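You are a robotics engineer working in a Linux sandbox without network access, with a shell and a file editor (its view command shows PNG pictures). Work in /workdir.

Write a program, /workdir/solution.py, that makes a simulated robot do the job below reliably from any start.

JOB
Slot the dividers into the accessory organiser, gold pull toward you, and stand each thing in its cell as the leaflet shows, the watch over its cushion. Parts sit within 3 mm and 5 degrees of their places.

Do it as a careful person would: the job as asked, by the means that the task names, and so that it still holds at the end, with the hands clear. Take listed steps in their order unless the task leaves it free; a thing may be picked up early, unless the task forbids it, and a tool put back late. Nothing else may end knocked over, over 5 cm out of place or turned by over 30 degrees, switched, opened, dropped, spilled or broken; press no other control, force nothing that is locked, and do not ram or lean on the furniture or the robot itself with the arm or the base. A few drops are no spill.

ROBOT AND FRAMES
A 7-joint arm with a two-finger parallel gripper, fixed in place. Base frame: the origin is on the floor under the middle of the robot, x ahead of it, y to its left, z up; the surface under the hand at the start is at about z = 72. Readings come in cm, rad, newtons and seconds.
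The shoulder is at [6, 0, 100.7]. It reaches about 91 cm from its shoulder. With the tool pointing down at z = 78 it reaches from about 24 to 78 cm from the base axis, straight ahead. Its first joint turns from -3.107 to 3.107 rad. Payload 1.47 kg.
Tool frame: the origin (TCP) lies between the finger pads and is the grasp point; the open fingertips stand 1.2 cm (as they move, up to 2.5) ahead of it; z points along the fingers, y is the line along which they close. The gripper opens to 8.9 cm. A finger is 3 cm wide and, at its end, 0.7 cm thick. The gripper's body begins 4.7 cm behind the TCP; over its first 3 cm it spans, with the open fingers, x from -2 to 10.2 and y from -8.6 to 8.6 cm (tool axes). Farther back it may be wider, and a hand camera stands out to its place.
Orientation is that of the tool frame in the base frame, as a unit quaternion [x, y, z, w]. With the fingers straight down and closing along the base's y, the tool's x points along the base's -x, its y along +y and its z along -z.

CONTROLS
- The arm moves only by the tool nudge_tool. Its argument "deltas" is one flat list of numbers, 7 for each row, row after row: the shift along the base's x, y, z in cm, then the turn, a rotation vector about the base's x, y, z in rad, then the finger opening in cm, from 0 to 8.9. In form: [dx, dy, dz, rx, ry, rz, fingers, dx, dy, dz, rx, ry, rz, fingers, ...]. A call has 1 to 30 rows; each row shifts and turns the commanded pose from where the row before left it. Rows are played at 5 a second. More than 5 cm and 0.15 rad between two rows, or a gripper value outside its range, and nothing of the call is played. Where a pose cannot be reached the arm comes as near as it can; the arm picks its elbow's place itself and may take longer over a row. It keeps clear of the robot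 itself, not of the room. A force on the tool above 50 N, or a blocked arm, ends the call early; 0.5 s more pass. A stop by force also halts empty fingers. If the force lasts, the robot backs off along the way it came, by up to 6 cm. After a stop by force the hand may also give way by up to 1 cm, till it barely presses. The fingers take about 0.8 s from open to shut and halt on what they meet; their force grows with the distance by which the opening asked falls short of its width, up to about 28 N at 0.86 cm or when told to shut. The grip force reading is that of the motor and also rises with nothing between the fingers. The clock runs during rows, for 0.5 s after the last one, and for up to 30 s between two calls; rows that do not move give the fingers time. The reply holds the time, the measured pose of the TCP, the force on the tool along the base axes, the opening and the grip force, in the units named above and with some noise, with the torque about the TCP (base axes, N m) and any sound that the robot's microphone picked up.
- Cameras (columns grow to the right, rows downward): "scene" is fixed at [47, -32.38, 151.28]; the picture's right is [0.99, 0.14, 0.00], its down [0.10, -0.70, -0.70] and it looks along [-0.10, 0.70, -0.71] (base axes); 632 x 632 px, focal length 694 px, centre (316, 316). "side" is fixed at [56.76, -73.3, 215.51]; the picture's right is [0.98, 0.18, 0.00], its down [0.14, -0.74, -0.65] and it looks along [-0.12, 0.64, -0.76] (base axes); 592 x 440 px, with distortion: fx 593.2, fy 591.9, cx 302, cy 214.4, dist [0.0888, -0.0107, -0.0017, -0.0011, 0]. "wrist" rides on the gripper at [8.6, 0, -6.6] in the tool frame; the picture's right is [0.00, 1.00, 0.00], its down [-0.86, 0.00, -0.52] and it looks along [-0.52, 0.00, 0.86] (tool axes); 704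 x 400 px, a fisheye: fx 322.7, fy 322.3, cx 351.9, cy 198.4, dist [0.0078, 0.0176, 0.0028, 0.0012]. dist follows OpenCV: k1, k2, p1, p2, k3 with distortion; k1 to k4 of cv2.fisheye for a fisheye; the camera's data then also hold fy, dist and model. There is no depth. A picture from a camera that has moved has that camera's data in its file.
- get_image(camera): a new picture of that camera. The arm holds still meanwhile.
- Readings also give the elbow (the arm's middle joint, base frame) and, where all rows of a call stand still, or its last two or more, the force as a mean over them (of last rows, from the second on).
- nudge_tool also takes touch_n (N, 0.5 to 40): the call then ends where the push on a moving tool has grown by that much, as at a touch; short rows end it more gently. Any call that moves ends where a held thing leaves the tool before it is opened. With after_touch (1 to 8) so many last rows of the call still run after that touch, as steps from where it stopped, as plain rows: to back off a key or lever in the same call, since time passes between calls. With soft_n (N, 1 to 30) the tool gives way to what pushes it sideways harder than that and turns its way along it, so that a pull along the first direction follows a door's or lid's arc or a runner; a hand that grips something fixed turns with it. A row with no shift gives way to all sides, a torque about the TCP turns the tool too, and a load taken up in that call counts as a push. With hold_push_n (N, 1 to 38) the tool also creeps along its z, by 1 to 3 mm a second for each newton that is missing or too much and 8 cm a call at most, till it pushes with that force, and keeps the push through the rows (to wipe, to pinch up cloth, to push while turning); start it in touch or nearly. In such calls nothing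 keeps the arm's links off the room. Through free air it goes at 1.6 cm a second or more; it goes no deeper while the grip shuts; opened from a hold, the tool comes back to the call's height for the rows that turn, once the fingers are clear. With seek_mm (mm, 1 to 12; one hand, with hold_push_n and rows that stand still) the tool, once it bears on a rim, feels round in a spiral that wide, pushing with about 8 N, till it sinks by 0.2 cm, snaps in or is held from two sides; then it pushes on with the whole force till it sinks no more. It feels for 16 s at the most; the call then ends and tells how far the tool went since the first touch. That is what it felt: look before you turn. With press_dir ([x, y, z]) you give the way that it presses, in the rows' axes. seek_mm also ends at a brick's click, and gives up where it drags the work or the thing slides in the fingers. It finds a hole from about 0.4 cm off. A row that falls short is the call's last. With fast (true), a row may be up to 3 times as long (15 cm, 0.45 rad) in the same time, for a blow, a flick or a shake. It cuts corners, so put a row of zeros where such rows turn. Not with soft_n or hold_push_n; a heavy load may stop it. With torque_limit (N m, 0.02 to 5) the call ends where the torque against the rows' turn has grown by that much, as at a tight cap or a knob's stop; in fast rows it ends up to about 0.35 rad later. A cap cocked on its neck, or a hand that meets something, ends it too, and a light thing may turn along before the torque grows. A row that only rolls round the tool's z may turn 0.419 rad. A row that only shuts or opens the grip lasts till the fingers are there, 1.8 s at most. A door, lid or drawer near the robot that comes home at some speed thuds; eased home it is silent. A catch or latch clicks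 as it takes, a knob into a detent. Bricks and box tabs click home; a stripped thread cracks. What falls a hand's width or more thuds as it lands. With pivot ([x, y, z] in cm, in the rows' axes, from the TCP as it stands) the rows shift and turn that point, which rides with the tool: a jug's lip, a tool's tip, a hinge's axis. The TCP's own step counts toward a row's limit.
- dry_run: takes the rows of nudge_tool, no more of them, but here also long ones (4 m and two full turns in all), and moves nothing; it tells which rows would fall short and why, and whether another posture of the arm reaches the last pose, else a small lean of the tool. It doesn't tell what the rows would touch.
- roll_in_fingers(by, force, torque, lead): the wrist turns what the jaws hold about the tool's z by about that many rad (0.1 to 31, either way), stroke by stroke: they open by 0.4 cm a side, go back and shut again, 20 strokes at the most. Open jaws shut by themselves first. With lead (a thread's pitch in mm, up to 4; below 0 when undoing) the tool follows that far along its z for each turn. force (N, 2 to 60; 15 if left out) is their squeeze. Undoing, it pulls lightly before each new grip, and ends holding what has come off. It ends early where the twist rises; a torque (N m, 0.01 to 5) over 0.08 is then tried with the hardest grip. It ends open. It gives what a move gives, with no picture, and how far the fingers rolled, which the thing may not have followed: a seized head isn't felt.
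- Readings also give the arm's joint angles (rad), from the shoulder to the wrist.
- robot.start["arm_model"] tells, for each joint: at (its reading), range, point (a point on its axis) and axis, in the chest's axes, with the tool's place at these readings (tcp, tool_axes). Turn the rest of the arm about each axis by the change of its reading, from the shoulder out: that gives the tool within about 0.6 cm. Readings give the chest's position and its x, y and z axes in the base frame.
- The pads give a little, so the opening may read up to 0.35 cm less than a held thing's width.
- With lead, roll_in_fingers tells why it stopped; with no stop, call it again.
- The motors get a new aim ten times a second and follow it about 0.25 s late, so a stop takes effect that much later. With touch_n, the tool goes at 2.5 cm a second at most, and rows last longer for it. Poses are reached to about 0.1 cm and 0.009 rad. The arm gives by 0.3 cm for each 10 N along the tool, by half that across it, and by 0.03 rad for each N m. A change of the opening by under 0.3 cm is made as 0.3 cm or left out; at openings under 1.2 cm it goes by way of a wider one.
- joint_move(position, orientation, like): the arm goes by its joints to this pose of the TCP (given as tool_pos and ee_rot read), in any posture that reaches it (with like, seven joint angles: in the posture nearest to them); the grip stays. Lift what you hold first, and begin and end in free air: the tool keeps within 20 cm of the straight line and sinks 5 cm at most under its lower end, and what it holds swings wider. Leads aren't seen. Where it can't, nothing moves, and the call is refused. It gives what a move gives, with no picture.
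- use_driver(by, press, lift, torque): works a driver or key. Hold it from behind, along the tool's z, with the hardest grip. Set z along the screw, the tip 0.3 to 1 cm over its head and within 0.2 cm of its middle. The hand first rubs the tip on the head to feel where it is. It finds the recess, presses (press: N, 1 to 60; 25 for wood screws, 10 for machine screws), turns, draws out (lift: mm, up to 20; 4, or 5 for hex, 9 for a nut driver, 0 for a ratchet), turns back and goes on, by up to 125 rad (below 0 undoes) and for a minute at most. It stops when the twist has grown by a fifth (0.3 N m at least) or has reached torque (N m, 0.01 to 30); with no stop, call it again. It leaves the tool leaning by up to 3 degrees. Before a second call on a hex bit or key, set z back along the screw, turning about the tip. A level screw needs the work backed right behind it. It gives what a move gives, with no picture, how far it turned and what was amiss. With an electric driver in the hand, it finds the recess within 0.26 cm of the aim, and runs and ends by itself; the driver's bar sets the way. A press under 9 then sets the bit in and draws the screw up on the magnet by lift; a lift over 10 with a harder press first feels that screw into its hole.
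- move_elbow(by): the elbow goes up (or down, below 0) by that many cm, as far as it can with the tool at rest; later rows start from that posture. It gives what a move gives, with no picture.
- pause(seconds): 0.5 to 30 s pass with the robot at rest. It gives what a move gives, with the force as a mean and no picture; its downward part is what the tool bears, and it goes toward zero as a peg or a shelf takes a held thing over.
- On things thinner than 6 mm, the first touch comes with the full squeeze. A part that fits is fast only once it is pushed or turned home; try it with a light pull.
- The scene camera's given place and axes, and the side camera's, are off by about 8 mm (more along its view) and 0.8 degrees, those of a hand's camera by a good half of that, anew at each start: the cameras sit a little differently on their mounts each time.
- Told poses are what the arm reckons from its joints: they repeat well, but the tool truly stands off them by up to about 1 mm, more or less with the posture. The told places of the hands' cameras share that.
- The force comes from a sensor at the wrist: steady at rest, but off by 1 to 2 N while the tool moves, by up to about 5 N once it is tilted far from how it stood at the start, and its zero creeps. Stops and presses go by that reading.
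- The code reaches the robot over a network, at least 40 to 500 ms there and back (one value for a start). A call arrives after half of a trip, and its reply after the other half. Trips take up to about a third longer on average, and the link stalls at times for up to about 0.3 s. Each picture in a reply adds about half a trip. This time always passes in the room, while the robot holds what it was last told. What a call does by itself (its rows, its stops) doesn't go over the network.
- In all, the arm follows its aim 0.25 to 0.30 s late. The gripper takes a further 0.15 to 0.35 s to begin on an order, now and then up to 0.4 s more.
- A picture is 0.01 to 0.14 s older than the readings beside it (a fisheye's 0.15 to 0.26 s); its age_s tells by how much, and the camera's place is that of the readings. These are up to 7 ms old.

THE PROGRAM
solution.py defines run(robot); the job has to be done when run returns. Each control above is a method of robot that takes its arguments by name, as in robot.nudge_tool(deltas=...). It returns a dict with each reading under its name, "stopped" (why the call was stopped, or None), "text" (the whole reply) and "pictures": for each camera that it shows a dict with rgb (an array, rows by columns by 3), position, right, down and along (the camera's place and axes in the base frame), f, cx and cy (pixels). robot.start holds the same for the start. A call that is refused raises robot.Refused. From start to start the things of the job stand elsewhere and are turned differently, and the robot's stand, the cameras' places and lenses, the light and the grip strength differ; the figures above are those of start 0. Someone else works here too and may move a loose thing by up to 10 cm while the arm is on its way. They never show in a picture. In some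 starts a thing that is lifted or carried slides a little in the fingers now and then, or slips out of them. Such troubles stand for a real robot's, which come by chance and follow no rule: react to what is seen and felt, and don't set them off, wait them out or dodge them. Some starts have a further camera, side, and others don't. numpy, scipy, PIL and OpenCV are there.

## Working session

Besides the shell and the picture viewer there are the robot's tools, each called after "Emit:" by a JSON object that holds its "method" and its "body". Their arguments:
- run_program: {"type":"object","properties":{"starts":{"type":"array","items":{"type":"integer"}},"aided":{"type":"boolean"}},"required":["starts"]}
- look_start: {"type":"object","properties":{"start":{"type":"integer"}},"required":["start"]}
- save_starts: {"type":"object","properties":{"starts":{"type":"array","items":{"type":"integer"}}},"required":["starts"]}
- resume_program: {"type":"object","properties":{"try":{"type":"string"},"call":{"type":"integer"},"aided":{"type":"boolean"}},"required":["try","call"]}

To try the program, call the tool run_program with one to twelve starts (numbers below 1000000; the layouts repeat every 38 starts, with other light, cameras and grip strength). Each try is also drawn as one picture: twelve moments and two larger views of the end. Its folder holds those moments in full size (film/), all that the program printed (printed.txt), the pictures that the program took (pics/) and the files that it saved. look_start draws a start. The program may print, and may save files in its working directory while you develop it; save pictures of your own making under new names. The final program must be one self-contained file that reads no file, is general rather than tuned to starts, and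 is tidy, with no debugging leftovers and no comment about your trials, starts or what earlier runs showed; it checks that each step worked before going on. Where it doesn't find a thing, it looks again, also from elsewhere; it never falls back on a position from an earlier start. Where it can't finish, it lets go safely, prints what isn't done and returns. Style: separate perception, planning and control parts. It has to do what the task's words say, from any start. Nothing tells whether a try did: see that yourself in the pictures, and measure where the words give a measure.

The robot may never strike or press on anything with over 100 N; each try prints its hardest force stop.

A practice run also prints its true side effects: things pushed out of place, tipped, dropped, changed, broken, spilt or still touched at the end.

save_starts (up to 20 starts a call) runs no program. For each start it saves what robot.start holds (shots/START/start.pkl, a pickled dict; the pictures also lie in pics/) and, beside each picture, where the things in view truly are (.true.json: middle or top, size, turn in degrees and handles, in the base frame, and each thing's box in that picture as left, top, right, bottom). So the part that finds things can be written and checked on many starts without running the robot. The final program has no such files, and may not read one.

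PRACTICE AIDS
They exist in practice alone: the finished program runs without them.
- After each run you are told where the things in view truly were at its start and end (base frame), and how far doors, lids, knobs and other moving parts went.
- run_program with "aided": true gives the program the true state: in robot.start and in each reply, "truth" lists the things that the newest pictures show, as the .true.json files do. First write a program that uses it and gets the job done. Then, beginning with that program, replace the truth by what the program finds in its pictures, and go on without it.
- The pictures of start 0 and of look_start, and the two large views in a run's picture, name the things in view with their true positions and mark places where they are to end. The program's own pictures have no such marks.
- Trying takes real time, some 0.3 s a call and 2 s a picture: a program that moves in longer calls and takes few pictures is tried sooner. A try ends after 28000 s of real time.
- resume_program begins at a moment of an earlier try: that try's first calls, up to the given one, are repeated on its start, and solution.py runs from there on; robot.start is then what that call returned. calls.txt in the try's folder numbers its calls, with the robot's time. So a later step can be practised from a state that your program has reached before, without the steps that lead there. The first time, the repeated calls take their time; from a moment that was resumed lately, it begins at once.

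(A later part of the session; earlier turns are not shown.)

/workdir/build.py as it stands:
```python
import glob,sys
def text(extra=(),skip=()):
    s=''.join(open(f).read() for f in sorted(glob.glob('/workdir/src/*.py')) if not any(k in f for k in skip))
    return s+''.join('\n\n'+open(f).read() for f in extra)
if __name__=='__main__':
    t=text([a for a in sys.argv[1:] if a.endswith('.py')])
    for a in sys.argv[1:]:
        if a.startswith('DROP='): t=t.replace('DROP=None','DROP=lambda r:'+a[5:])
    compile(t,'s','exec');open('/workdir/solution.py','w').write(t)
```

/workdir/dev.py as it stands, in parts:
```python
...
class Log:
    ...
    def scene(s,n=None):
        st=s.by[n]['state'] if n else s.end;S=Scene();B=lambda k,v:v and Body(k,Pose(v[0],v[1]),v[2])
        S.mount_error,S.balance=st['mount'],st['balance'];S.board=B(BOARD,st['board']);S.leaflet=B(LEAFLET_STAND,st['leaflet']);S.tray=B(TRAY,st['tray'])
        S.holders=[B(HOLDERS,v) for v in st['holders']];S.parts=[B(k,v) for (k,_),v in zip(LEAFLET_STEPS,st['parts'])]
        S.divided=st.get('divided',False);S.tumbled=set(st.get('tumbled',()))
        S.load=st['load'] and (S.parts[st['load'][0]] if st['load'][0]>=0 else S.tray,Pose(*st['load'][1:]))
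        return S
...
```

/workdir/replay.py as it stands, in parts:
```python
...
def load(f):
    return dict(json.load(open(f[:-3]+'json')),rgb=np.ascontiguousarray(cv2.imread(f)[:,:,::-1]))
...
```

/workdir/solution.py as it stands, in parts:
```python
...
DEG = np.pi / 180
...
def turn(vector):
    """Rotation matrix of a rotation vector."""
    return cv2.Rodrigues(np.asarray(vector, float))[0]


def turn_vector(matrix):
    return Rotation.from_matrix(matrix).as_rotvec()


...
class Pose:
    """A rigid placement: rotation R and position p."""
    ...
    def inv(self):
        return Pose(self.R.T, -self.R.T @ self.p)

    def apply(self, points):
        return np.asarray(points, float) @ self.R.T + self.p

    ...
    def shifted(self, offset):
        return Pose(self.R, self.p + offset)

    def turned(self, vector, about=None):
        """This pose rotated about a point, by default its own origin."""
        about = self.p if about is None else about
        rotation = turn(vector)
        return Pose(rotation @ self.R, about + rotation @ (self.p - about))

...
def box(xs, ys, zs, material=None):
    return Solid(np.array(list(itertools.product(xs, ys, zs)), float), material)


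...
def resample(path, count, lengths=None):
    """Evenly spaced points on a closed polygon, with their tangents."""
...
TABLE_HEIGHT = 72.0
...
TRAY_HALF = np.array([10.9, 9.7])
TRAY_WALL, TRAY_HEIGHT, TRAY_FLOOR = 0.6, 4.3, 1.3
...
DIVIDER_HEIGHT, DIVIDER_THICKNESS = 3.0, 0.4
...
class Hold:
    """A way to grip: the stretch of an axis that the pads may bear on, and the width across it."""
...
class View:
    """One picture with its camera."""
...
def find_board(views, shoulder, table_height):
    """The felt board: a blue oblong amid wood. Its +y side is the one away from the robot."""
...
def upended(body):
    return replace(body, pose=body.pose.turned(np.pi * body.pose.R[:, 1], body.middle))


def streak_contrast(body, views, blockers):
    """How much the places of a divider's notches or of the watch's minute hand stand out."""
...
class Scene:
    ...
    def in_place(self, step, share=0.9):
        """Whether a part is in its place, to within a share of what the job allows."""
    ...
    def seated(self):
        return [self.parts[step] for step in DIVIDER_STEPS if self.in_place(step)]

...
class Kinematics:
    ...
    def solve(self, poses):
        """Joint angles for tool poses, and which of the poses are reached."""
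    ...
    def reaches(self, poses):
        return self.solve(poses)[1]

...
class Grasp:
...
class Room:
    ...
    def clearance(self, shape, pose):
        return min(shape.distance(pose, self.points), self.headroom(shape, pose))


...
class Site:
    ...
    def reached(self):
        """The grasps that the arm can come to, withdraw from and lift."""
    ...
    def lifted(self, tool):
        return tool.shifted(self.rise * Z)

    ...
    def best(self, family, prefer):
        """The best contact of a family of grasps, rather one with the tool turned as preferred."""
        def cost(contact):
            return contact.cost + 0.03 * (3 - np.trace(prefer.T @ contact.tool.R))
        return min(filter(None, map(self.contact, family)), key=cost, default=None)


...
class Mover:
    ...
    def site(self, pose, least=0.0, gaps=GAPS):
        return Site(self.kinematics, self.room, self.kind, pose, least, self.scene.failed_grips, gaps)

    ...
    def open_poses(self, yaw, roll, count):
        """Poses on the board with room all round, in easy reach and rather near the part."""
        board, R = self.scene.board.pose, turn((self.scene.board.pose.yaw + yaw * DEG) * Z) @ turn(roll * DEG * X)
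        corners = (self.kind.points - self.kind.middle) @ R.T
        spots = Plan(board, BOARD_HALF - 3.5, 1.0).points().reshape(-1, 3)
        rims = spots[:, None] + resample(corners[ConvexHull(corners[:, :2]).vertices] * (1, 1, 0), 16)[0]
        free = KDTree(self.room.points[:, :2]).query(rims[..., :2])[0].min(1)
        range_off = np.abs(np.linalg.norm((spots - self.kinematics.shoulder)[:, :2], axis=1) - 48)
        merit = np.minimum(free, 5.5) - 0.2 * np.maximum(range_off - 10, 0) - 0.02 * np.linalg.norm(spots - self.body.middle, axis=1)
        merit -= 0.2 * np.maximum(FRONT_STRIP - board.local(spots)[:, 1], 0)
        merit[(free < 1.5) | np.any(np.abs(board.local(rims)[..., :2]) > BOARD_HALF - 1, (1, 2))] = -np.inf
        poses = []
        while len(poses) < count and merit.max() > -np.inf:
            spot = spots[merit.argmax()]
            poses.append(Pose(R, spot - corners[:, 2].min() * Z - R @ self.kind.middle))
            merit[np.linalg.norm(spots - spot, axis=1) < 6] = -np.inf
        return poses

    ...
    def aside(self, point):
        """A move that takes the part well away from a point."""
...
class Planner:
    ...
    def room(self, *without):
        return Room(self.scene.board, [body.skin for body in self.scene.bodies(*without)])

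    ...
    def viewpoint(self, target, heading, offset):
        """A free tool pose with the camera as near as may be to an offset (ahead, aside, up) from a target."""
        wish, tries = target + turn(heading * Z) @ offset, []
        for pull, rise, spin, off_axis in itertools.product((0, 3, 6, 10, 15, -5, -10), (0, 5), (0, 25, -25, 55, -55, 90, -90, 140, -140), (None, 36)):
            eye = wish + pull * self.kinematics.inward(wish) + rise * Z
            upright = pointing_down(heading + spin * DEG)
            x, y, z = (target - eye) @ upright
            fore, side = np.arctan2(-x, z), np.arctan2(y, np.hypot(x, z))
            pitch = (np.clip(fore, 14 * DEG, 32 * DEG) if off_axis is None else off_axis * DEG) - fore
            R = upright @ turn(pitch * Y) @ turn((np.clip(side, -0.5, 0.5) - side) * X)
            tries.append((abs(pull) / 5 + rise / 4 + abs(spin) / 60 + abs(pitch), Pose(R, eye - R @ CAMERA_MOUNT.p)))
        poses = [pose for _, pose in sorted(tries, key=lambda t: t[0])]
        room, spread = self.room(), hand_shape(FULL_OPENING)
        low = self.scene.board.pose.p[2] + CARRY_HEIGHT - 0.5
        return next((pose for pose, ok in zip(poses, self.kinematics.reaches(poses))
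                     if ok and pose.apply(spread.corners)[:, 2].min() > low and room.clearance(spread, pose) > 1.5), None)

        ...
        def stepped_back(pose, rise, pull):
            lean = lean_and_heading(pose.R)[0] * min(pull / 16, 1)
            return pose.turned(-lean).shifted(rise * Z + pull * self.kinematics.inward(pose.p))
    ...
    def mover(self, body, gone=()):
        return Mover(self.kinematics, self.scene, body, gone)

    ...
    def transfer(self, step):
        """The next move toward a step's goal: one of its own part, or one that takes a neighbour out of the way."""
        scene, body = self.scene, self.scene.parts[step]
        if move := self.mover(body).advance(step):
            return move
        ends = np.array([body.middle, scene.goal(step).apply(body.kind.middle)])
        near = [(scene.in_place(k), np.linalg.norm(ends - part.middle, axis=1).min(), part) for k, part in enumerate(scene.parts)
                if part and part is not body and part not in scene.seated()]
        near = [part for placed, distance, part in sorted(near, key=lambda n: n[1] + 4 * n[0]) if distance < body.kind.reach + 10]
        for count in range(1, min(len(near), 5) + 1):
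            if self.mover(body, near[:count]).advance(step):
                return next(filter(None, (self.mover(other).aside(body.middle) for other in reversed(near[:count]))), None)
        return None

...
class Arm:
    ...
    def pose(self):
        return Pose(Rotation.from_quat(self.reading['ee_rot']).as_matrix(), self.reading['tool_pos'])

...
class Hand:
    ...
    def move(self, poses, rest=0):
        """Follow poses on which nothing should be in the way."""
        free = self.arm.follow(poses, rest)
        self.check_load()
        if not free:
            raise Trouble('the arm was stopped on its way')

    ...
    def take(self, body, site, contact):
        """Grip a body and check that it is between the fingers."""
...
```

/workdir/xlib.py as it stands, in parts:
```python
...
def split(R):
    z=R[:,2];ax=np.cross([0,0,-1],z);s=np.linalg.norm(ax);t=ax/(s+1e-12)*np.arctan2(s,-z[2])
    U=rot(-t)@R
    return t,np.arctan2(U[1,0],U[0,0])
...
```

```bash
cd /workdir; cat src/e_find.py; python3 -c "import black" 2>&1; python3 -c "import autopep8" 2>&1 | tail -1; cat ed.py
```

```text
class Plan:
    """A square grid of spots on a level plane."""

    def __init__(self, frame, half, pitch):
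        self.frame, self.pitch = frame, pitch
        self.xs, self.ys = (np.arange(-h, h + pitch / 2, pitch) for h in half)
        self.local = np.stack(np.meshgrid(self.xs, self.ys, 0.0), -1)[:, :, 0]

    def points(self, height=0.0):
        return self.frame.apply(self.local + height * Z)

    def look_up(self, view, image, height=0.0):
        """An image's values at the spots, and which of them the view shows."""
        pixels = view.project(self.points(height))
        return view.sample(image, pixels), view.sees(pixels)

    def stamp(self, half, yaw, radius):
        """A turned rectangle as a mask with this grid's pitch."""
        steps = np.arange(-int(radius / self.pitch), int(radius / self.pitch) + 1) * self.pitch
        spots = np.stack(np.meshgrid(steps, steps), -1) @ turn(yaw * Z)[:2, :2]
        return np.clip((half - np.abs(spots)).min(-1) / self.pitch + 0.5, 0, 1).astype(np.float32)


def find_board(views, shoulder, table_height):
    """The felt board: a blue oblong amid wood. Its +y side is the one away from the robot."""
    plan = Plan(Pose(p=(*shoulder[:2], table_height + BOARD_THICKNESS)), (120, 120), 1.0)
    blue, seen = np.zeros((2, *plan.local.shape[:2]), np.float32)
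    within_reach = np.linalg.norm(plan.local, axis=2) < 90
    for view in views:
        colour, shown = plan.look_up(view, view.colours(1.0))
        blueness = colour[..., 2] - colour[..., 1]
        if (shown & within_reach).sum() > 500:
            low, high = np.percentile(blueness[shown & within_reach], (10, 90))
            blue += shown * np.tanh(3 * (blueness - (low + high) / 2) / (high - low + 0.1))
            seen += shown
    blue /= np.maximum(seen, 1)
    best = Body(BOARD, plan.frame, -1.0)
    for yaw in np.arange(0, 180, 1.5) * DEG:
        inner, edge, outer = (plan.stamp(BOARD_HALF + grow, yaw, 53) for grow in (-4.0, -0.5, 3.0))
        kernel = inner / inner.sum() + (edge - inner) / (edge - inner).sum() - 2 * (outer - edge) / (outer - edge).sum()
        match = cv2.filter2D(blue, -1, kernel / 4, borderType=cv2.BORDER_CONSTANT) * within_reach
        if match.max() > best.score:
            centre = plan.points()[np.unravel_index(match.argmax(), match.shape)]
            away = turn(yaw * Z)[:, 1] @ (centre - shoulder) > 0
            best = Body(BOARD, Pose.flat(*centre, yaw if away else yaw - np.pi), float(match.max()))
    return best


def felt_colour(views, board):
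    plan = Plan(board.pose, FELT_HALF, 1.0)
    return np.median(np.vstack([colour[shown] for colour, shown in (plan.look_up(v, v.colours()) for v in views)]), 0)


def find_leaflet(views, cloud, board):
    """The leaflet's stand behind the board: its plane from the cloud of spots, its ends from its edges."""
    spots = board.pose.local(cloud) + BOARD_THICKNESS * Z
    foot = spots[:, 1] - spots[:, 2] * np.tan(LEAFLET_LEAN)
    raised = (spots[:, 2] > 3) & (spots[:, 2] < 26) & (np.abs(spots[:, 0]) < 50) & (foot > 10) & (foot < 40)
    if raised.sum() < 20:
        return None
    counts, edges = np.histogram(foot[raised], 30, (10, 40))
    line = (0.0, edges[counts.argmax()] + 0.5)
    for slack in (1.5, 1.0, 0.6, 0.6):
        on_sheet = raised & (np.abs(foot - np.polyval(line, spots[:, 0])) < slack)
        line = np.polyfit(spots[on_sheet, 0], foot[on_sheet], 1)
    guesses = [Body(LEAFLET_SHEET, board.pose @ Pose.flat(x, np.polyval(line, x), -BOARD_THICKNESS, np.arctan(line[0])))
               for x in np.percentile(spots[on_sheet, 0], (2, 98)).mean() + np.arange(-4, 5, 2)]
    best = max((fit_body(g, views, freedom_of(g, 0.7, 0, 0, 0.01)) for g in guesses), key=lambda b: b.score)
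    return Body(LEAFLET_STAND, best.pose, best.score)


def ground_under(board, points, margin=0.0):
    """The height of the board or of the table under points."""
    on_board = np.all(np.abs(board.pose.local(points)[..., :2]) < BOARD_HALF + margin, -1)
    return board.pose.p[2] - BOARD_THICKNESS * ~on_board


def depth_in_ground(board, body):
    corners = body.pose.apply(body.kind.points)
    return (ground_under(board, corners, -0.3) - corners[:, 2]).max()


@dataclass
class Spot:
    """Where a part may be, going by colour alone."""
    strength: float
    pose: Pose
    lying: bool = False


@cache
def stencils(kind, lying, pitch):
    """For each turn about the vertical, weights that are positive on a kind's cross-section and negative around it."""
    reach = pitch * np.ceil(kind.reach / pitch + 5)
    grid, found = Plan(Pose(), (reach, reach), pitch), []
    cut = Pose(turn(np.pi / 2 * X), kind.middle[2] * Y) if lying else Pose(p=-0.9 * Z)
    for yaw in np.arange(0, 180, 2.0) * DEG if kind.symmetry == 2 else [0.0]:
        points = (Pose.flat(0, 0, 0, yaw) @ cut).local(grid.local)
        away = np.min([s.distance(points) for s in kind.solids if s.material == kind.solids[0].material], 0)
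        if kind.bore:
            away = np.maximum(away, kind.bore - np.linalg.norm(points[..., :2], axis=-1))
        inside, around = away < 0.1, (away > 0.9) & (away < 1.9)
        found.append((yaw, (inside / inside.sum() - around / around.sum()).astype(np.float32)))
    return found


class Finder:
    """Finds parts anywhere on the table: likely spots by colour in all views at once, then fits of their edges."""

    def __init__(self, views, board, tray=None):
        """Once the organiser is known, parts may also have fallen into it or onto each other."""
        self.views, self.board, self.tray = views, board, tray
        self.plan = Plan(board.pose @ Pose(p=(5, 5, 0)), (65, 33), 0.4)
        self._pixels = {}

    def evidence(self, material, height):
        """For each spot of a level slice, how well the views agree that the material is there."""
        if height not in self._pixels:
            pixels = [v.project(self.plan.points(height)).astype(np.float32) for v in self.views]
            self._pixels[height] = [(p, v.sees(p)) for p, v in zip(pixels, self.views)]
        total = sum(np.log(v.sample(v.likeness(material), p) + 0.15) * shown
                    for v, (p, shown) in zip(self.views, self._pixels[height]))
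        return np.exp((total + 0.7 * np.log(0.15)) / (sum(shown for _, shown in self._pixels[height]) + 0.7))

    def spots(self, kind, height, lying, count, taken=()):
        """The spots and turns at which a slice looks most like the kind's cross-section."""
        material = kind.solids[0].material
        evidence = self.evidence(material, height).astype(np.float32)
        best, best_yaw = np.full(evidence.shape, -1.0), np.zeros(evidence.shape)
        for yaw, stencil in stencils(kind, lying, self.plan.pitch):
            match = cv2.filter2D(evidence, -1, stencil)
            best_yaw[match > best], best = yaw, np.maximum(match, best)
        points, found = self.plan.points(height), []
        for body in taken:
            if (kind, body.kind) != (WATCH, CUSHION) and (body.kind is not HOLDERS or not kind.plate):
                near = np.linalg.norm(points - body.middle, axis=2) < body.kind.reach + 1
                away = np.min([s.distance(body.pose.local(points[near])) for s in body.kind.solids], 0)
                margin = (0.6 * (body.kind is kind) if kind.plate else 1.2)
                best[near] = np.where(away < margin, -1, best[near])
        for _ in range(count):
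            k = np.unravel_index(best.argmax(), best.shape)
            found.append(Spot(best[k], Pose.flat(*points[k], self.board.pose.yaw + best_yaw[k]), lying))
            off = found[-1].pose.local(points)
            best[(np.abs(off[..., 0]) < max(3, kind.reach)) & (np.abs(off[..., 1]) < 3)] = -1
        return found

    def resting_poses(self, kind, spot, level):
        """The ways in which a part may stand, lean or lie at a spot, on something at a level."""
        upright = Pose(spot.pose.R, (*spot.pose.p[:2], level))
        if kind.plate and self.tray:
            rolls = (55, 90, 125) if spot.lying else (0, 30, -30)
            turns = [spot.pose.R @ turn(pitch * DEG * Y) @ turn(roll * DEG * X) for pitch in (0, 7, -7, 14, -14) for roll in rolls]
            return [Pose(R, spot.pose.p + shift * spot.pose.R[:, 0] - R @ kind.middle) for R in turns for shift in (0, -2, 2)]
        if kind.symmetry == 2:
            return [upright]
        poses = [upright.turned(a * DEG * Z) for a in ((0, 30, 60) if kind.symmetry == 4 else (0,))]
        local = self.board.pose.local(upright.p)[:2]
        overhang = np.abs(local) - BOARD_HALF
        for k in np.flatnonzero(np.abs(overhang) < 3):
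            lean = 16 * DEG * np.cross(Z, self.board.pose.R[:, k] * np.sign(local[k]))
            middle = np.array([*upright.p[:2], self.board.pose.p[2] - 0.45])
            poses += [Pose(p.R, middle).turned(lean) for p in poses if p.tilt < 0.01]
        main, tilts = kind.solids[0], [90]
        if self.tray and np.all(np.abs(self.tray.pose.local(upright.p)[:2]) < TRAY_HALF + 4):
            tilts += [30, 60, 125]
        turns = [turn(a * DEG * Z) @ turn(tilt * DEG * Y) for tilt in tilts for a in range(0, 360, 30)]
        for R in turns + [turn(np.pi * Y)] * bool(self.tray and not kind.drum):
            foot = ((kind.points - main.centre) @ R[2]).min()
            poses.append(Pose(R, upright.p - foot * Z - R @ main.centre))
        return poses

    def fit_at(self, kind, spot, level, blockers):
        views = best_views(self.views, spot.pose.p, 6)
        guesses = [Body(kind, pose) for pose in self.resting_poses(kind, spot, level)]
        guesses = sorted((fit_body(g, views, loose(g), blockers, (2.0,), 1, 8.0) for g in guesses), key=credit)
        return max((fit_body(g, self.views, loose(g), blockers, (1.5, 1.0)) for g in guesses[-3:]), key=credit)

    def doubt(self, body, blockers):
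        """What speaks against a fit: it doubles a known part, sinks into the ground or shows no notches."""
        doubled = any(b.kind is body.kind and np.linalg.norm(b.middle - body.middle) < 1.2 for b in blockers)
        plain = body.kind.plate and self.tray and max(streak_contrast(b, self.views, blockers) for b in (body, upended(body))) < 0.1
        return doubled + 0.3 * (depth_in_ground(self.board, body) > 0.9) + 0.3 * bool(plain)

    def find(self, kind, blockers):
        """The best fitting body of a kind; its score tells whether it is really there."""
        if kind.plate and self.tray:
            slices = list(itertools.product((0.4, 1.3, 2.2, 3.1, 4.0, 4.9), (False, True)))
        else:
            slices = [(height, False) for height in ((2.2,) if kind.symmetry == 2 else (0.6, 2.4, 4.2, 5.6) if self.tray else (0.6,))]
        spots = sorted((s for slice_ in slices for s in self.spots(kind, *slice_, 8, blockers)), key=lambda s: -s.strength)
        best = Body(kind, self.board.pose, -1.0)
        for spot in spots[:12 if self.tray else 8]:
            if best.score > (SURE_FIT if spot.strength > 0.6 * spots[0].strength else FAIR_FIT):
                break
            fit = self.fit_at(kind, spot, self.level_under(spot.pose.p), blockers)
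            fit.score -= self.doubt(fit, blockers)
            best = max(best, fit, key=credit) if fit.seen > 0.8 else best
        if best.score < POOR_FIT:
            return best
        return stand_level(face_right_way(best, self.views, blockers), self.views, blockers)

    def level_under(self, point):
        """The height on which a part seen at a point is likely to rest."""
        if self.tray and np.all(np.abs(self.tray.pose.local(point)[:2]) < TRAY_HALF):
            return self.tray.pose.p[2] + (TRAY_HEIGHT if point[2] > self.tray.pose.p[2] + TRAY_HEIGHT + 0.5 else TRAY_FLOOR)
        return ground_under(self.board, point)


SURE_FIT, FAIR_FIT, POOR_FIT = 0.75, 0.55, 0.42


def credit(body):
    """A fit's score, with the odds that most things stand upright."""
    return body.score - 0.08 * (body.pose.tilt > 35 * DEG)


def best_views(views, point, count):
    """The nearest views that show a point."""
    showing = [v for v in views if v.sees(v.project(point[None]))[0]]
    return sorted(showing, key=lambda v: np.linalg.norm(v.eye - point))[:count]


def loose(body, share=1.0):
    """How far a body's pose may be off when only its spot is known."""
    if body.kind is TRAY:
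        return share * freedom_of(body, 0.6, 0.15, 0, 0.04)
    if body.kind.plate:
        along = body.pose.R[:, 0]
        turns = [np.r_[0, 0, 0, axis] for axis in (0.15 * along, 0.03 * np.cross(Z, along), 0.03 * Z)]
        return share * np.column_stack([freedom_of(body, 0.5, 0.3, 0, 0), *turns])
    return share * freedom_of(body, 0.5, 0.35, 0.14, 0.25)


def upended(body):
    return replace(body, pose=body.pose.turned(np.pi * body.pose.R[:, 1], body.middle))


def streak_contrast(body, views, blockers):
    """How much the places of a divider's notches or of the watch's minute hand stand out."""
    contrasts = [0.05]
    for view, (middle, half) in itertools.product(views, body.kind.streaks):
        facing = unit(body.pose.local(view.eye) - middle)[1] * np.sign(middle[1])
        points = body.pose.apply(middle + half * (np.array([-1, 0, 1])[:, None, None] * Z + np.linspace(-3, 3, 13)[:, None] * X))
        pixels = view.project(points)
        if facing > 0.25 and view.sees(pixels).all() and not any(
                b.hides(view.eye, points[1] + 0.35 * unit(view.eye - points[1])).any() for b in blockers):
            shade = view.sample(view.colours(), pixels).mean(0) * EdgeScan.CONTRAST
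            contrasts.append(np.sqrt(((shade[4:9] - shade[0]) * (shade[4:9] - shade[-1])).sum(1).max(initial=0)))
    return np.mean(contrasts)


def right_way_up(body, views, blockers):
    """Settle which end is up, of a part whose ends look much alike."""
    other = upended(body)
    if not body.kind.streaks:
        other = face_right_way(fit_body(other, views, loose(other, 0.4), blockers, (1.2,), 3, 4.0), views, blockers)
        return other if other.score > body.score + 0.05 else body
    if streak_contrast(other, views, blockers) < 1.3 * streak_contrast(body, views, blockers):
        return body
    return fit_body(other, views, loose(other, 0.3), blockers, (), 3, 3.0)


def face_right_way(body, views, blockers):
    """Settle which way a pull, a buckle or a watch face points."""
    if body.kind is TRAY:
        trays = [Body(TRAY, body.pose.turned(k * np.pi * Z), body.score, body.seen) for k in (0, 1)]
        pulls = [Body(PULL, tray.pose) for tray in trays]
        scores = [fit_body(p, views, freedom_of(p, 0.05, 0.1, 0, 0), [body, *blockers], (), 1, 2.0).score for p in pulls]
        return trays[int(np.argmax(scores))]
    if body.kind.plate:
        return right_way_up(body, views, blockers)
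    if body.kind.symmetry != 1:
        return body
    guesses = [Body(body.kind, body.pose @ Pose.flat(0, 0, 0, a)) for a in np.arange(0, 360, 20) * DEG]
    guesses = [fit_body(g, views, freedom_of(g, 0.1, 0.05, 0.02, 0.12), blockers, (1.0,), 1, 4.0) for g in guesses]
    best = max(guesses, key=lambda b: b.score)
    return fit_body(best, views, loose(best, 0.3), blockers, (), 3, 3.0)


def stand_level(body, views, blockers):
    """Fit a thing that seems almost upright once more, as quite upright."""
    if body.kind is TRAY or body.pose.tilt > 7 * DEG or (body.kind.plate and abs(body.pose.R[2, 0]) > 1.2 * DEG):
        return body
    level = Body(body.kind, body.pose.levelled(body.middle))
    return fit_body(level, views, freedom_of(level, 0.1, 0.1, 0, 0.05), blockers, (), 3, 3.0)


@cache
def coil_pattern():
    """Spots on a coiled belt's top with their shade: the band is light, the gaps and the hole are dark."""
    spots = Plan(Pose(p=4 * Z), (2.2, 2.2), 0.02).points()
    radius = np.linalg.norm(spots[..., :2], axis=2)
    turns = (radius - 0.61) / 0.3 - np.arctan2(spots[..., 1], spots[..., 0]) / (2 * np.pi) % 1
    gap = (np.abs(wrap(turns, 1)) < 0.12) & (turns > 0.5)
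    shade = ndimage.gaussian_filter((turns > 0) * np.where(gap, 0.5, 1), 2.5)
    keep = (radius > 0.45) & (radius < 2) & np.all(np.indices(radius.shape) % 2 == 0, 0)
    return spots[keep], shade[keep]


def coil_turn(pose, view):
    """By how much a belt is turned from a pose, going by its coil's inner end, and how well the coil matches."""
    spots, shade = coil_pattern()
    grey = view.rgb.mean(2)
    inner_end = np.linalg.norm(spots[:, :2] - (0.75, 0), axis=1) < 0.35

    def mismatch(shift, spin, rows):
        pixels = view.project((pose @ Pose.flat(*shift, spin)).apply(spots[rows]))
        seen = ndimage.map_coordinates(grey, pixels.T[::-1], order=1)
        return unit(seen - seen.mean()) - unit(shade[rows] - shade[rows].mean())
    centring = least_squares(mismatch, np.zeros(3), x_scale=(1, 1, 6), args=(0.0, ~inner_end), max_nfev=20)
    spin = min(np.arange(-20, 20.1, 0.5) * DEG, key=lambda a: np.linalg.norm(mismatch(centring.x, a, inner_end)))
    return spin, 1 - centring.cost


def align_coil(body, views):
    """A belt's pose with its turn about its axis taken from the views that show its coil."""
    turns = [spin for spin, match in (coil_turn(body.pose, view) for view in views) if match > 0.8]
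    return body.pose @ Pose.flat(0, 0, 0, np.median(turns)) if turns else body.pose
Traceback (most recent call last):
  File "<string>", line 1, in <module>
    import black
ModuleNotFoundError: No module named 'black'
ModuleNotFoundError: No module named 'autopep8'
def sub(f,a,b,n=1):
    f=f if '.' in f else [p for p in __import__('glob').glob('/workdir/src/*.py') if p.split('/')[-1].startswith(f)][0]
    s=open(f).read();assert a in s,(f,a);open(f,'w').write(s.replace(a,b,n))
def between(f,a,b,new):
    f=f if '.' in f else [p for p in __import__('glob').glob('/workdir/src/*.py') if p.split('/')[-1].startswith(f)][0]
    s=open(f).read();i=s.index(a);j=s.index(b,i+1) if b else len(s);open(f,'w').write(s[:i]+new+s[j:])
```

```bash
cd /workdir; cp -r src tmp/src_025; cat > wrap.py <<'E'
import glob,tokenize,io,ast
for f in sorted(glob.glob('src/*.py')):
    s0=s=open(f).read();skip=set()
    while True:
        L=s.split('\n');n=next((i for i,l in enumerate(L) if len(l)>120 and l not in skip),None)
        if n is None: break
        stack=[];c=[];prev=None
        for t in tokenize.generate_tokens(io.StringIO(s).readline):
            if t.start[0]==n+1 and stack and prev and prev.start[0]==n+1 and t.start[1]<=120:
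                kw=t.string in('for','if','and','or','else') and t.type==tokenize.NAME
                if prev.string==',' or kw:
                    ind=stack[-1][1]+1
                    if ind+len(L[n])-t.start[1]<=120: c.append((len(stack),0 if t.string=='for' else 1 if kw else 2,-t.start[1],ind))
            if t.type==tokenize.OP and t.string in '([{': stack.append(t.start)
            if t.type==tokenize.OP and t.string in ')]}': stack.pop()
            prev=t
            if t.start[0]>n+1: break
        if not c: skip.add(L[n]);print('MANUAL',f,L[n]);continue
        _,_,col,ind=min(c);L[n:n+1]=[L[n][:-col].rstrip(),' '*ind+L[n][-col:]];s='\n'.join(L)
    assert ast.dump(ast.parse(s))==ast.dump(ast.parse(s0));open(f,'w').write(s)
E
python3 wrap.py; diff -r tmp/src_025 src | grep '^>' 
```

```text
MANUAL src/h_grasp.py         tipped = pose.turned(tipping, pose.apply(DIVIDER_HEIGHT * Z)).shifted(DIVIDER_HEIGHT * np.tan(angle) * turn(tipping) @ up)
MANUAL src/j_arm.py         self.aim = self.aim.turned(share * turn_vector(self.pose.R @ self.aim.R.T)).shifted(share * (self.pose.p - self.aim.p))
MANUAL src/k_job.py         goal = (move.put.tool @ (self.load.held @ move.take.grasp.tool).inv()).shifted(-across * (across @ self.sight_error))
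>     solids = [box((-half, half), y, whole, material)] + [box(x, y, cut, material)
>                                                          for x in ((-half, -far), (-near, near), (far, half))]
>     holds = [Hold(0.3, DIVIDER_HEIGHT, DIVIDER_THICKNESS, Pose(p=x * X), 0.25 * abs(x))
>              for x in (0, 1.2, -1.2, 6.2, -6.2, 7.5, -7.5)]
>     holds = [Hold(1.8, TRAY_HEIGHT, TRAY_WALL, Pose.flat(*(side * (TRAY_HALF - TRAY_WALL / 2)), 0, yaw + flip), 0,
>                   range(-48, 49, 12))
>         pairs.append(np.column_stack([np.tile([i, j], (good.sum(), 1)), features[i][0][good],
>                                       features[j][0][best[good]]]))
>             points, tangents = resample(ring,
>                                         int(np.clip(2 * np.pi * kind.bore / np.linalg.norm(eye) / spacing, 12, 120)))
>         points, tangents, solid, ridge, weight, pixels = (a[keep]
>                                                           for a in (points, tangents, solid, ridge, weight, pixels))
>             turns = [spot.pose.R @ turn(pitch * DEG * Y) @ turn(roll * DEG * X) for pitch in (0, 7, -7, 14, -14)
>                      for roll in rolls]
>             return [Pose(R, spot.pose.p + shift * spot.pose.R[:, 0] - R @ kind.middle) for R in turns
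>                     for shift in (0, -2, 2)]
>         plain = body.kind.plate and self.tray and max(streak_contrast(b, self.views, blockers)
>                                                       for b in (body, upended(body))) < 0.1
>             slices = [(height, False)
>                       for height in ((2.2,) if kind.symmetry == 2 else (0.6, 2.4, 4.2, 5.6) if self.tray else (0.6,))]
>         spots = sorted((s for slice_ in slices for s in self.spots(kind, *slice_, 8, blockers)),
>                        key=lambda s: -s.strength)
>             return self.tray.pose.p[2] + (TRAY_HEIGHT if point[2] > self.tray.pose.p[2] + TRAY_HEIGHT + 0.5
>                                           else TRAY_FLOOR)
>         points = body.pose.apply(middle + half * (np.array([-1, 0, 1])[:, None,
>                                                                        None] * Z + np.linspace(-3, 3, 13)[:, None] * X))
>         scores = [fit_body(p, views, freedom_of(p, 0.05, 0.1, 0, 0), [body, *blockers], (), 1, 2.0).score
>                   for p in pulls]
>         return [b for b in self.bodies(body)
>                 if np.linalg.norm(b.middle - body.middle) < b.kind.reach + body.kind.reach + 14]
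>         for step in sorted((k for k, part in enumerate(self.parts) if part is None),
>                            key=lambda k: LEAFLET_STEPS[k][0].pale):
>             others = [finder.fit_at(fit.kind, Spot(1.0, place, lying), foot, blockers)
>                       for lying in {False, fit.kind.plate}]
>         joints[:, 6] = wrap(joints[:, 0] - np.arctan2(goal_R[:, 1, 0] + goal_R[:, 0, 1],
>                                                       goal_R[:, 0, 0] - goal_R[:, 1, 1]))
>             step = np.linalg.solve(slope @ slope.transpose(0, 2, 1) + 2e-3 * np.eye(6), slope @ error[..., None])[...,
>                                                                                                                   0]
>         count = int(np.ceil(max(np.linalg.norm(b.p - a.p) / step,
>                                 np.hypot(spin, np.linalg.norm(lean_b - lean_a)) / angle, 1)))
>             poses = [Pose(turn(lean_a + t * (lean_b - lean_a)) @ pointing_down(heading_a + t * spin),
>                           a.p + t * (b.p - a.p))
>         yield Grasp(Pose(R, kind.middle + x * X - reach * R[:, 2]), DIVIDER_HEIGHT, 3 + 0.15 * abs(x) + 3 * abs(pitch),
>                     1.0)
>         return all(hand_shape(grasp.width + 0.3).distance(grasp.tool @ Pose(p=d * Z), kind.skin) > 0.02
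>                    for d in (0.4, -2))
>         joints, reached = self.kinematics.solve(tools + [self.withdrawn(t) for t in tools] + [self.lifted(t)
>                                                                                               for t in tools])
>         failures = sum(np.linalg.norm(tool.p - other.p) < 1.5 and abs(tool.R[:, 1] @ other.R[:, 1]) > 0.94
>                        for other in self.failed)
>         cost = (lean / 0.7) ** 2 + 2.5 * max(0, 0.5 - leeway) + 0.3 * max(0, 1.0 - leeway) + 1.5 * max(0,
>                                                                                                        0.5 - headroom)
>         self.loose = Room(scene.board,
>                           [b.skin for b in others if b not in fixtures and (self.kind, b.kind) != (WATCH, CUSHION)])
>             if not any(map(tighter.contact,
>                            family)) or source.reached.isdisjoint(family) or not (put := target.best(family, away)):
>         merit = np.minimum(free, 5.5) - 0.2 * np.maximum(range_off - 10,
>                                                          0) - 0.02 * np.linalg.norm(spots - self.body.middle, axis=1)
>                 targets.append(self.site(bed.pose.turned(45 * DEG * bed.pose.R[:, 0],
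>                                                          bed.pose.apply((0, -0.2, DIVIDER_HEIGHT)))))
>             return [site for site in sites
>                     if np.linalg.norm(site.pose.apply(self.kind.middle) - point) > 8 + self.kind.reach]
>             tries = [Pose(R, place + d * self.kinematics.inward(place))
>                      for d in (0, 4, -4, 8, -8, 12, -12, 16, 20, 24, 28)]
>         for pull, rise, spin, off_axis in itertools.product((0, 3, 6, 10, 15, -5, -10), (0, 5),
>                                                             (0, 25, -25, 55, -55, 90, -90, 140, -140), (None, 36)):
>                      if ok and pose.apply(spread.corners)[:, 2].min() > low and room.clearance(spread, pose) > 1.5),
>                     None)
>         for inward, aside in itertools.product(np.arange(FRONT_STRIP - board.local(start.p)[1], 2, -3),
>                                                (0, 4, -4, 8, -8)):
>             stops = [start, stepped_back(start, rise, pull), stepped_back(end, rise, pull), end] if rise else [start,
>                                                                                                                end]
>             poses = [pose for a, b in zip(stops, stops[1:])
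>                      for pose in self.kinematics.line(a, b, 2.5 if load else 4.5)]
>         near = [(scene.in_place(k), np.linalg.norm(ends - part.middle, axis=1).min(), part)
>                 for k, part in enumerate(scene.parts)
>         near = [part for placed, distance, part in sorted(near, key=lambda n: n[1] + 4 * n[0])
>                 if distance < body.kind.reach + 10]
>                 return next(filter(None, (self.mover(other).aside(body.middle) for other in reversed(near[:count]))),
>                             None)
>             flat = np.unique((points[(points[:, 2] > lift - 0.8) & (points[:, 2] < lift + 5), :2] * 2).round() / 2,
>                              axis=0)
>         for lift, yaw in itertools.product((0.5, 4.0, CARRY_HEIGHT),
>                                            (start.yaw, start.yaw - np.copysign(2 * np.pi, start.yaw))):
>             ways = [sweep(first, (x, y, a * yaw), (x, y, (1 - a) * yaw), end) for x, y, _ in spots[::2]
>                     for a in (1, 0.75, 0.5)]
>         scene.board = find_board([View(p) for camera, p in pictures.items() if camera != 'wrist'], shoulder,
>                                  TABLE_HEIGHT)
```

```bash
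cd /workdir; cat > tmp/tidy.py <<'E'
import re,glob
def rs(f,start,end,new):
    f=glob.glob(f'src/{f}*')[0];s=open(f).read();i=s.index(start);j=s.index(end,i)+len(end)
    assert s.count(start)==1 and j-i<420,(start,j-i);open(f,'w').write(s[:i]+new+s[j:])
rs('b_',"solids = [box((-half, half), y, whole","(far, half))]","""solids = [box((-half, half), y, whole, material)]
    solids += [box(x, y, cut, material) for x in ((-half, -far), (-near, near), (far, half))]""")
rs('b_',"holds = [Hold(1.8, TRAY_HEIGHT","range(-48, 49, 12))","""midway, pitches = TRAY_HALF - TRAY_WALL / 2, range(-48, 49, 12)
    holds = [Hold(1.8, TRAY_HEIGHT, TRAY_WALL, Pose.flat(*(side * midway), 0, yaw + flip), 0, pitches)""")
rs('d_',"points, tangents = resample(ring,","12, 120)))","""count = int(np.clip(2 * np.pi * kind.bore / np.linalg.norm(eye) / spacing, 12, 120))
            points, tangents = resample(ring, count)""")
rs('d_',"points, tangents, solid, ridge, weight, pixels = (a[keep]","pixels))","""points, tangents, pixels = points[keep], tangents[keep], pixels[keep]
        solid, ridge, weight = solid[keep], ridge[keep], weight[keep]""")
rs('e_',"plain = body.kind.plate and self.tray","< 0.1","""plain = (body.kind.plate and self.tray
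                 and max(streak_contrast(b, self.views, blockers) for b in (body, upended(body))) < 0.1)""")
rs('e_',"slices = [(height, False)","else (0.6,))]","""heights = (2.2,) if kind.symmetry == 2 else (0.6, 2.4, 4.2, 5.6) if self.tray else (0.6,)
            slices = [(height, False) for height in heights]""")
rs('e_',"return self.tray.pose.p[2] + (TRAY_HEIGHT if","else TRAY_FLOOR)","""foot = self.tray.pose.p[2]
            return foot + (TRAY_HEIGHT if point[2] > foot + TRAY_HEIGHT + 0.5 else TRAY_FLOOR)""")
rs('e_',"points = body.pose.apply(middle + half * (np.array","[:, None] * X))","""patch = np.array([-1, 0, 1])[:, None, None] * Z + np.linspace(-3, 3, 13)[:, None] * X
        points = body.pose.apply(middle + half * patch)""")
rs('g_',"step = np.linalg.solve(slope @","0]\n","""damped = slope @ slope.transpose(0, 2, 1) + 2e-3 * np.eye(6)
            step = np.linalg.solve(damped, slope @ error[..., None])[..., 0]\n""")
rs('h_',"yield Grasp(Pose(R, kind.middle + x * X","1.0)","""cost = 3 + 0.15 * abs(x) + 3 * abs(pitch)
        yield Grasp(Pose(R, kind.middle + x * X - reach * R[:, 2]), DIVIDER_HEIGHT, cost, 1.0)""")
rs('h_',"joints, reached = self.kinematics.solve(tools + [","[self.lifted(t)\n"+" "*94+"for t in tools])","""joints, reached = self.kinematics.solve([*tools, *map(self.withdrawn, tools), *map(self.lifted, tools)])""")
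rs('h_',"cost = (lean / 0.7) ** 2","0.5 - headroom)","""cost = ((lean / 0.7) ** 2 + 2.5 * max(0, 0.5 - leeway) + 0.3 * max(0, 1.0 - leeway)
                + 1.5 * max(0, 0.5 - headroom))""")
rs('h_',"if not any(map(tighter.contact,","away)):","""if (not any(map(tighter.contact, family)) or source.reached.isdisjoint(family)
                    or not (put := target.best(family, away))):""")
rs('h_',"merit = np.minimum(free, 5.5)","axis=1)","""merit = np.minimum(free, 5.5) - 0.2 * np.maximum(range_off - 10, 0)
        merit -= 0.02 * np.linalg.norm(spots - self.body.middle, axis=1)""")
rs('h_',"tipped = pose.turned(tipping,","@ up)","""tipped = pose.turned(tipping, pose.apply(DIVIDER_HEIGHT * Z))
        tipped = tipped.shifted(DIVIDER_HEIGHT * np.tan(angle) * turn(tipping) @ up)""")
rs('h_',"targets.append(self.site(bed.pose.turned(45","DIVIDER_HEIGHT)))))","""top_edge = bed.pose.apply((0, -0.2, DIVIDER_HEIGHT))
                targets.append(self.site(bed.pose.turned(45 * DEG * bed.pose.R[:, 0], top_edge)))""")
rs('i_',"return next((pose for pose, ok in zip(poses, self.kinematics.reaches(poses))","None)","""free = (pose for pose, ok in zip(poses, self.kinematics.reaches(poses))
                if ok and pose.apply(spread.corners)[:, 2].min() > low and room.clearance(spread, pose) > 1.5)
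        return next(free, None)""")
rs('i_',"stops = [start, stepped_back(start","end]\n            poses","""detour = [stepped_back(start, rise, pull), stepped_back(end, rise, pull)] if rise else []
            stops = [start, *detour, end]\n            poses""")
rs('i_',"near = [(scene.in_place(k)","scene.seated()]","""near = [(scene.in_place(k), np.linalg.norm(ends - part.middle, axis=1).min(), part)
                for k, part in enumerate(scene.parts) if part and part is not body and part not in scene.seated()]""")
rs('i_',"return next(filter(None, (self.mover(other).aside","\n"+" "*28+"None)","""clearings = (self.mover(other).aside(body.middle) for other in reversed(near[:count]))
                return next(filter(None, clearings), None)""")
rs('i_',"flat = np.unique((points[","axis=0)","""abreast = (points[:, 2] > lift - 0.8) & (points[:, 2] < lift + 5)
            flat = np.unique((points[abreast, :2] * 2).round() / 2, axis=0)""")
rs('j_',"self.aim = self.aim.turned(share","self.aim.p))","""turned = self.aim.turned(share * turn_vector(self.pose.R @ self.aim.R.T))
        self.aim = turned.shifted(share * (self.pose.p - self.aim.p))""")
rs('k_',"goal = (move.put.tool @","self.sight_error))","""goal = move.put.tool @ (self.load.held @ move.take.grasp.tool).inv()
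        goal = goal.shifted(-across * (across @ self.sight_error))""")
rs('k_',"scene.board = find_board([View(p)","TABLE_HEIGHT)","""fixed_views = [View(picture) for camera, picture in pictures.items() if camera != 'wrist']
        scene.board = find_board(fixed_views, shoulder, TABLE_HEIGHT)""")
E
python3 tmp/tidy.py && python3 build.py && awk 'length>120' solution.py; python3 - <<'E'
import ast,difflib
a=ast.unparse(ast.parse(open('/workdir/runs/025_start118/solution.py').read())).split('\n');b=ast.unparse(ast.parse(open('/workdir/solution.py').read())).split('\n')
print('\n'.join(l[:230] for l in difflib.unified_diff(a,b,n=0,lineterm='') if not l.startswith('@@')))
E
```

```text
--- 
+++ 
-    solids = [box((-half, half), y, whole, material)] + [box(x, y, cut, material) for x in ((-half, -far), (-near, near), (far, half))]
+    solids = [box((-half, half), y, whole, material)]
+    solids += [box(x, y, cut, material) for x in ((-half, -far), (-near, near), (far, half))]
-    holds = [Hold(1.8, TRAY_HEIGHT, TRAY_WALL, Pose.flat(*side * (TRAY_HALF - TRAY_WALL / 2), 0, yaw + flip), 0, range(-48, 49, 12)) for side, yaw in (((0, 1), 0), ((1, 0), np.pi / 2), ((-1, 0), np.pi / 2)) for flip in (0, np.pi)
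+    midway, pitches = (TRAY_HALF - TRAY_WALL / 2, range(-48, 49, 12))
+    holds = [Hold(1.8, TRAY_HEIGHT, TRAY_WALL, Pose.flat(*side * midway, 0, yaw + flip), 0, pitches) for side, yaw in (((0, 1), 0), ((1, 0), np.pi / 2), ((-1, 0), np.pi / 2)) for flip in (0, np.pi)]
-            points, tangents = resample(ring, int(np.clip(2 * np.pi * kind.bore / np.linalg.norm(eye) / spacing, 12, 120)))
+            count = int(np.clip(2 * np.pi * kind.bore / np.linalg.norm(eye) / spacing, 12, 120))
+            points, tangents = resample(ring, count)
-        points, tangents, solid, ridge, weight, pixels = (a[keep] for a in (points, tangents, solid, ridge, weight, pixels))
+        points, tangents, pixels = (points[keep], tangents[keep], pixels[keep])
+        solid, ridge, weight = (solid[keep], ridge[keep], weight[keep])
-            slices = [(height, False) for height in ((2.2,) if kind.symmetry == 2 else (0.6, 2.4, 4.2, 5.6) if self.tray else (0.6,))]
+            heights = (2.2,) if kind.symmetry == 2 else (0.6, 2.4, 4.2, 5.6) if self.tray else (0.6,)
+            slices = [(height, False) for height in heights]
-            return self.tray.pose.p[2] + (TRAY_HEIGHT if point[2] > self.tray.pose.p[2] + TRAY_HEIGHT + 0.5 else TRAY_FLOOR)
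+            foot = self.tray.pose.p[2]
+            return foot + (TRAY_HEIGHT if point[2] > foot + TRAY_HEIGHT + 0.5 else TRAY_FLOOR)
-        points = body.pose.apply(middle + half * (np.array([-1, 0, 1])[:, None, None] * Z + np.linspace(-3, 3, 13)[:, None] * X))
+        patch = np.array([-1, 0, 1])[:, None, None] * Z + np.linspace(-3, 3, 13)[:, None] * X
+        points = body.pose.apply(middle + half * patch)
-            step = np.linalg.solve(slope @ slope.transpose(0, 2, 1) + 0.002 * np.eye(6), slope @ error[..., None])[..., 0]
+            damped = slope @ slope.transpose(0, 2, 1) + 0.002 * np.eye(6)
+            step = np.linalg.solve(damped, slope @ error[..., None])[..., 0]
-        yield Grasp(Pose(R, kind.middle + x * X - reach * R[:, 2]), DIVIDER_HEIGHT, 3 + 0.15 * abs(x) + 3 * abs(pitch), 1.0)
+        cost = 3 + 0.15 * abs(x) + 3 * abs(pitch)
+        yield Grasp(Pose(R, kind.middle + x * X - reach * R[:, 2]), DIVIDER_HEIGHT, cost, 1.0)
-        joints, reached = self.kinematics.solve(tools + [self.withdrawn(t) for t in tools] + [self.lifted(t) for t in tools])
+        joints, reached = self.kinematics.solve([*tools, *map(self.withdrawn, tools), *map(self.lifted, tools)])
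-        merit = np.minimum(free, 5.5) - 0.2 * np.maximum(range_off - 10, 0) - 0.02 * np.linalg.norm(spots - self.body.middle, axis=1)
+        merit = np.minimum(free, 5.5) - 0.2 * np.maximum(range_off - 10, 0)
+        merit -= 0.02 * np.linalg.norm(spots - self.body.middle, axis=1)
-        tipped = pose.turned(tipping, pose.apply(DIVIDER_HEIGHT * Z)).shifted(DIVIDER_HEIGHT * np.tan(angle) * turn(tipping) @ up)
+        tipped = pose.turned(tipping, pose.apply(DIVIDER_HEIGHT * Z))
+        tipped = tipped.shifted(DIVIDER_HEIGHT * np.tan(angle) * turn(tipping) @ up)
-                targets.append(self.site(bed.pose.turned(45 * DEG * bed.pose.R[:, 0], bed.pose.apply((0, -0.2, DIVIDER_HEIGHT)))))
+                top_edge = bed.pose.apply((0, -0.2, DIVIDER_HEIGHT))
+                targets.append(self.site(bed.pose.turned(45 * DEG * bed.pose.R[:, 0], top_edge)))
-        return next((pose for pose, ok in zip(poses, self.kinematics.reaches(poses)) if ok and pose.apply(spread.corners)[:, 2].min() > low and (room.clearance(spread, pose) > 1.5)), None)
+        free = (pose for pose, ok in zip(poses, self.kinematics.reaches(poses)) if ok and pose.apply(spread.corners)[:, 2].min() > low and (room.clearance(spread, pose) > 1.5))
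+        return next(free, None)
-            stops = [start, stepped_back(start, rise, pull), stepped_back(end, rise, pull), end] if rise else [start, end]
+            detour = [stepped_back(start, rise, pull), stepped_back(end, rise, pull)] if rise else []
+            stops = [start, *detour, end]
-                return next(filter(None, (self.mover(other).aside(body.middle) for other in reversed(near[:count]))), None)
+                clearings = (self.mover(other).aside(body.middle) for other in reversed(near[:count]))
+                return next(filter(None, clearings), None)
-            flat = np.unique((points[(points[:, 2] > lift - 0.8) & (points[:, 2] < lift + 5), :2] * 2).round() / 2, axis=0)
+            abreast = (points[:, 2] > lift - 0.8) & (points[:, 2] < lift + 5)
+            flat = np.unique((points[abreast, :2] * 2).round() / 2, axis=0)
-        self.aim = self.aim.turned(share * turn_vector(self.pose.R @ self.aim.R.T)).shifted(share * (self.pose.p - self.aim.p))
+        turned = self.aim.turned(share * turn_vector(self.pose.R @ self.aim.R.T))
+        self.aim = turned.shifted(share * (self.pose.p - self.aim.p))
-        scene.board = find_board([View(p) for camera, p in pictures.items() if camera != 'wrist'], shoulder, TABLE_HEIGHT)
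+        fixed_views = [View(picture) for camera, picture in pictures.items() if camera != 'wrist']
+        scene.board = find_board(fixed_views, shoulder, TABLE_HEIGHT)
-        goal = (move.put.tool @ (self.load.held @ move.take.grasp.tool).inv()).shifted(-across * (across @ self.sight_error))
+        goal = move.put.tool @ (self.load.held @ move.take.grasp.tool).inv()
+        goal = goal.shifted(-across * (across @ self.sight_error))
```

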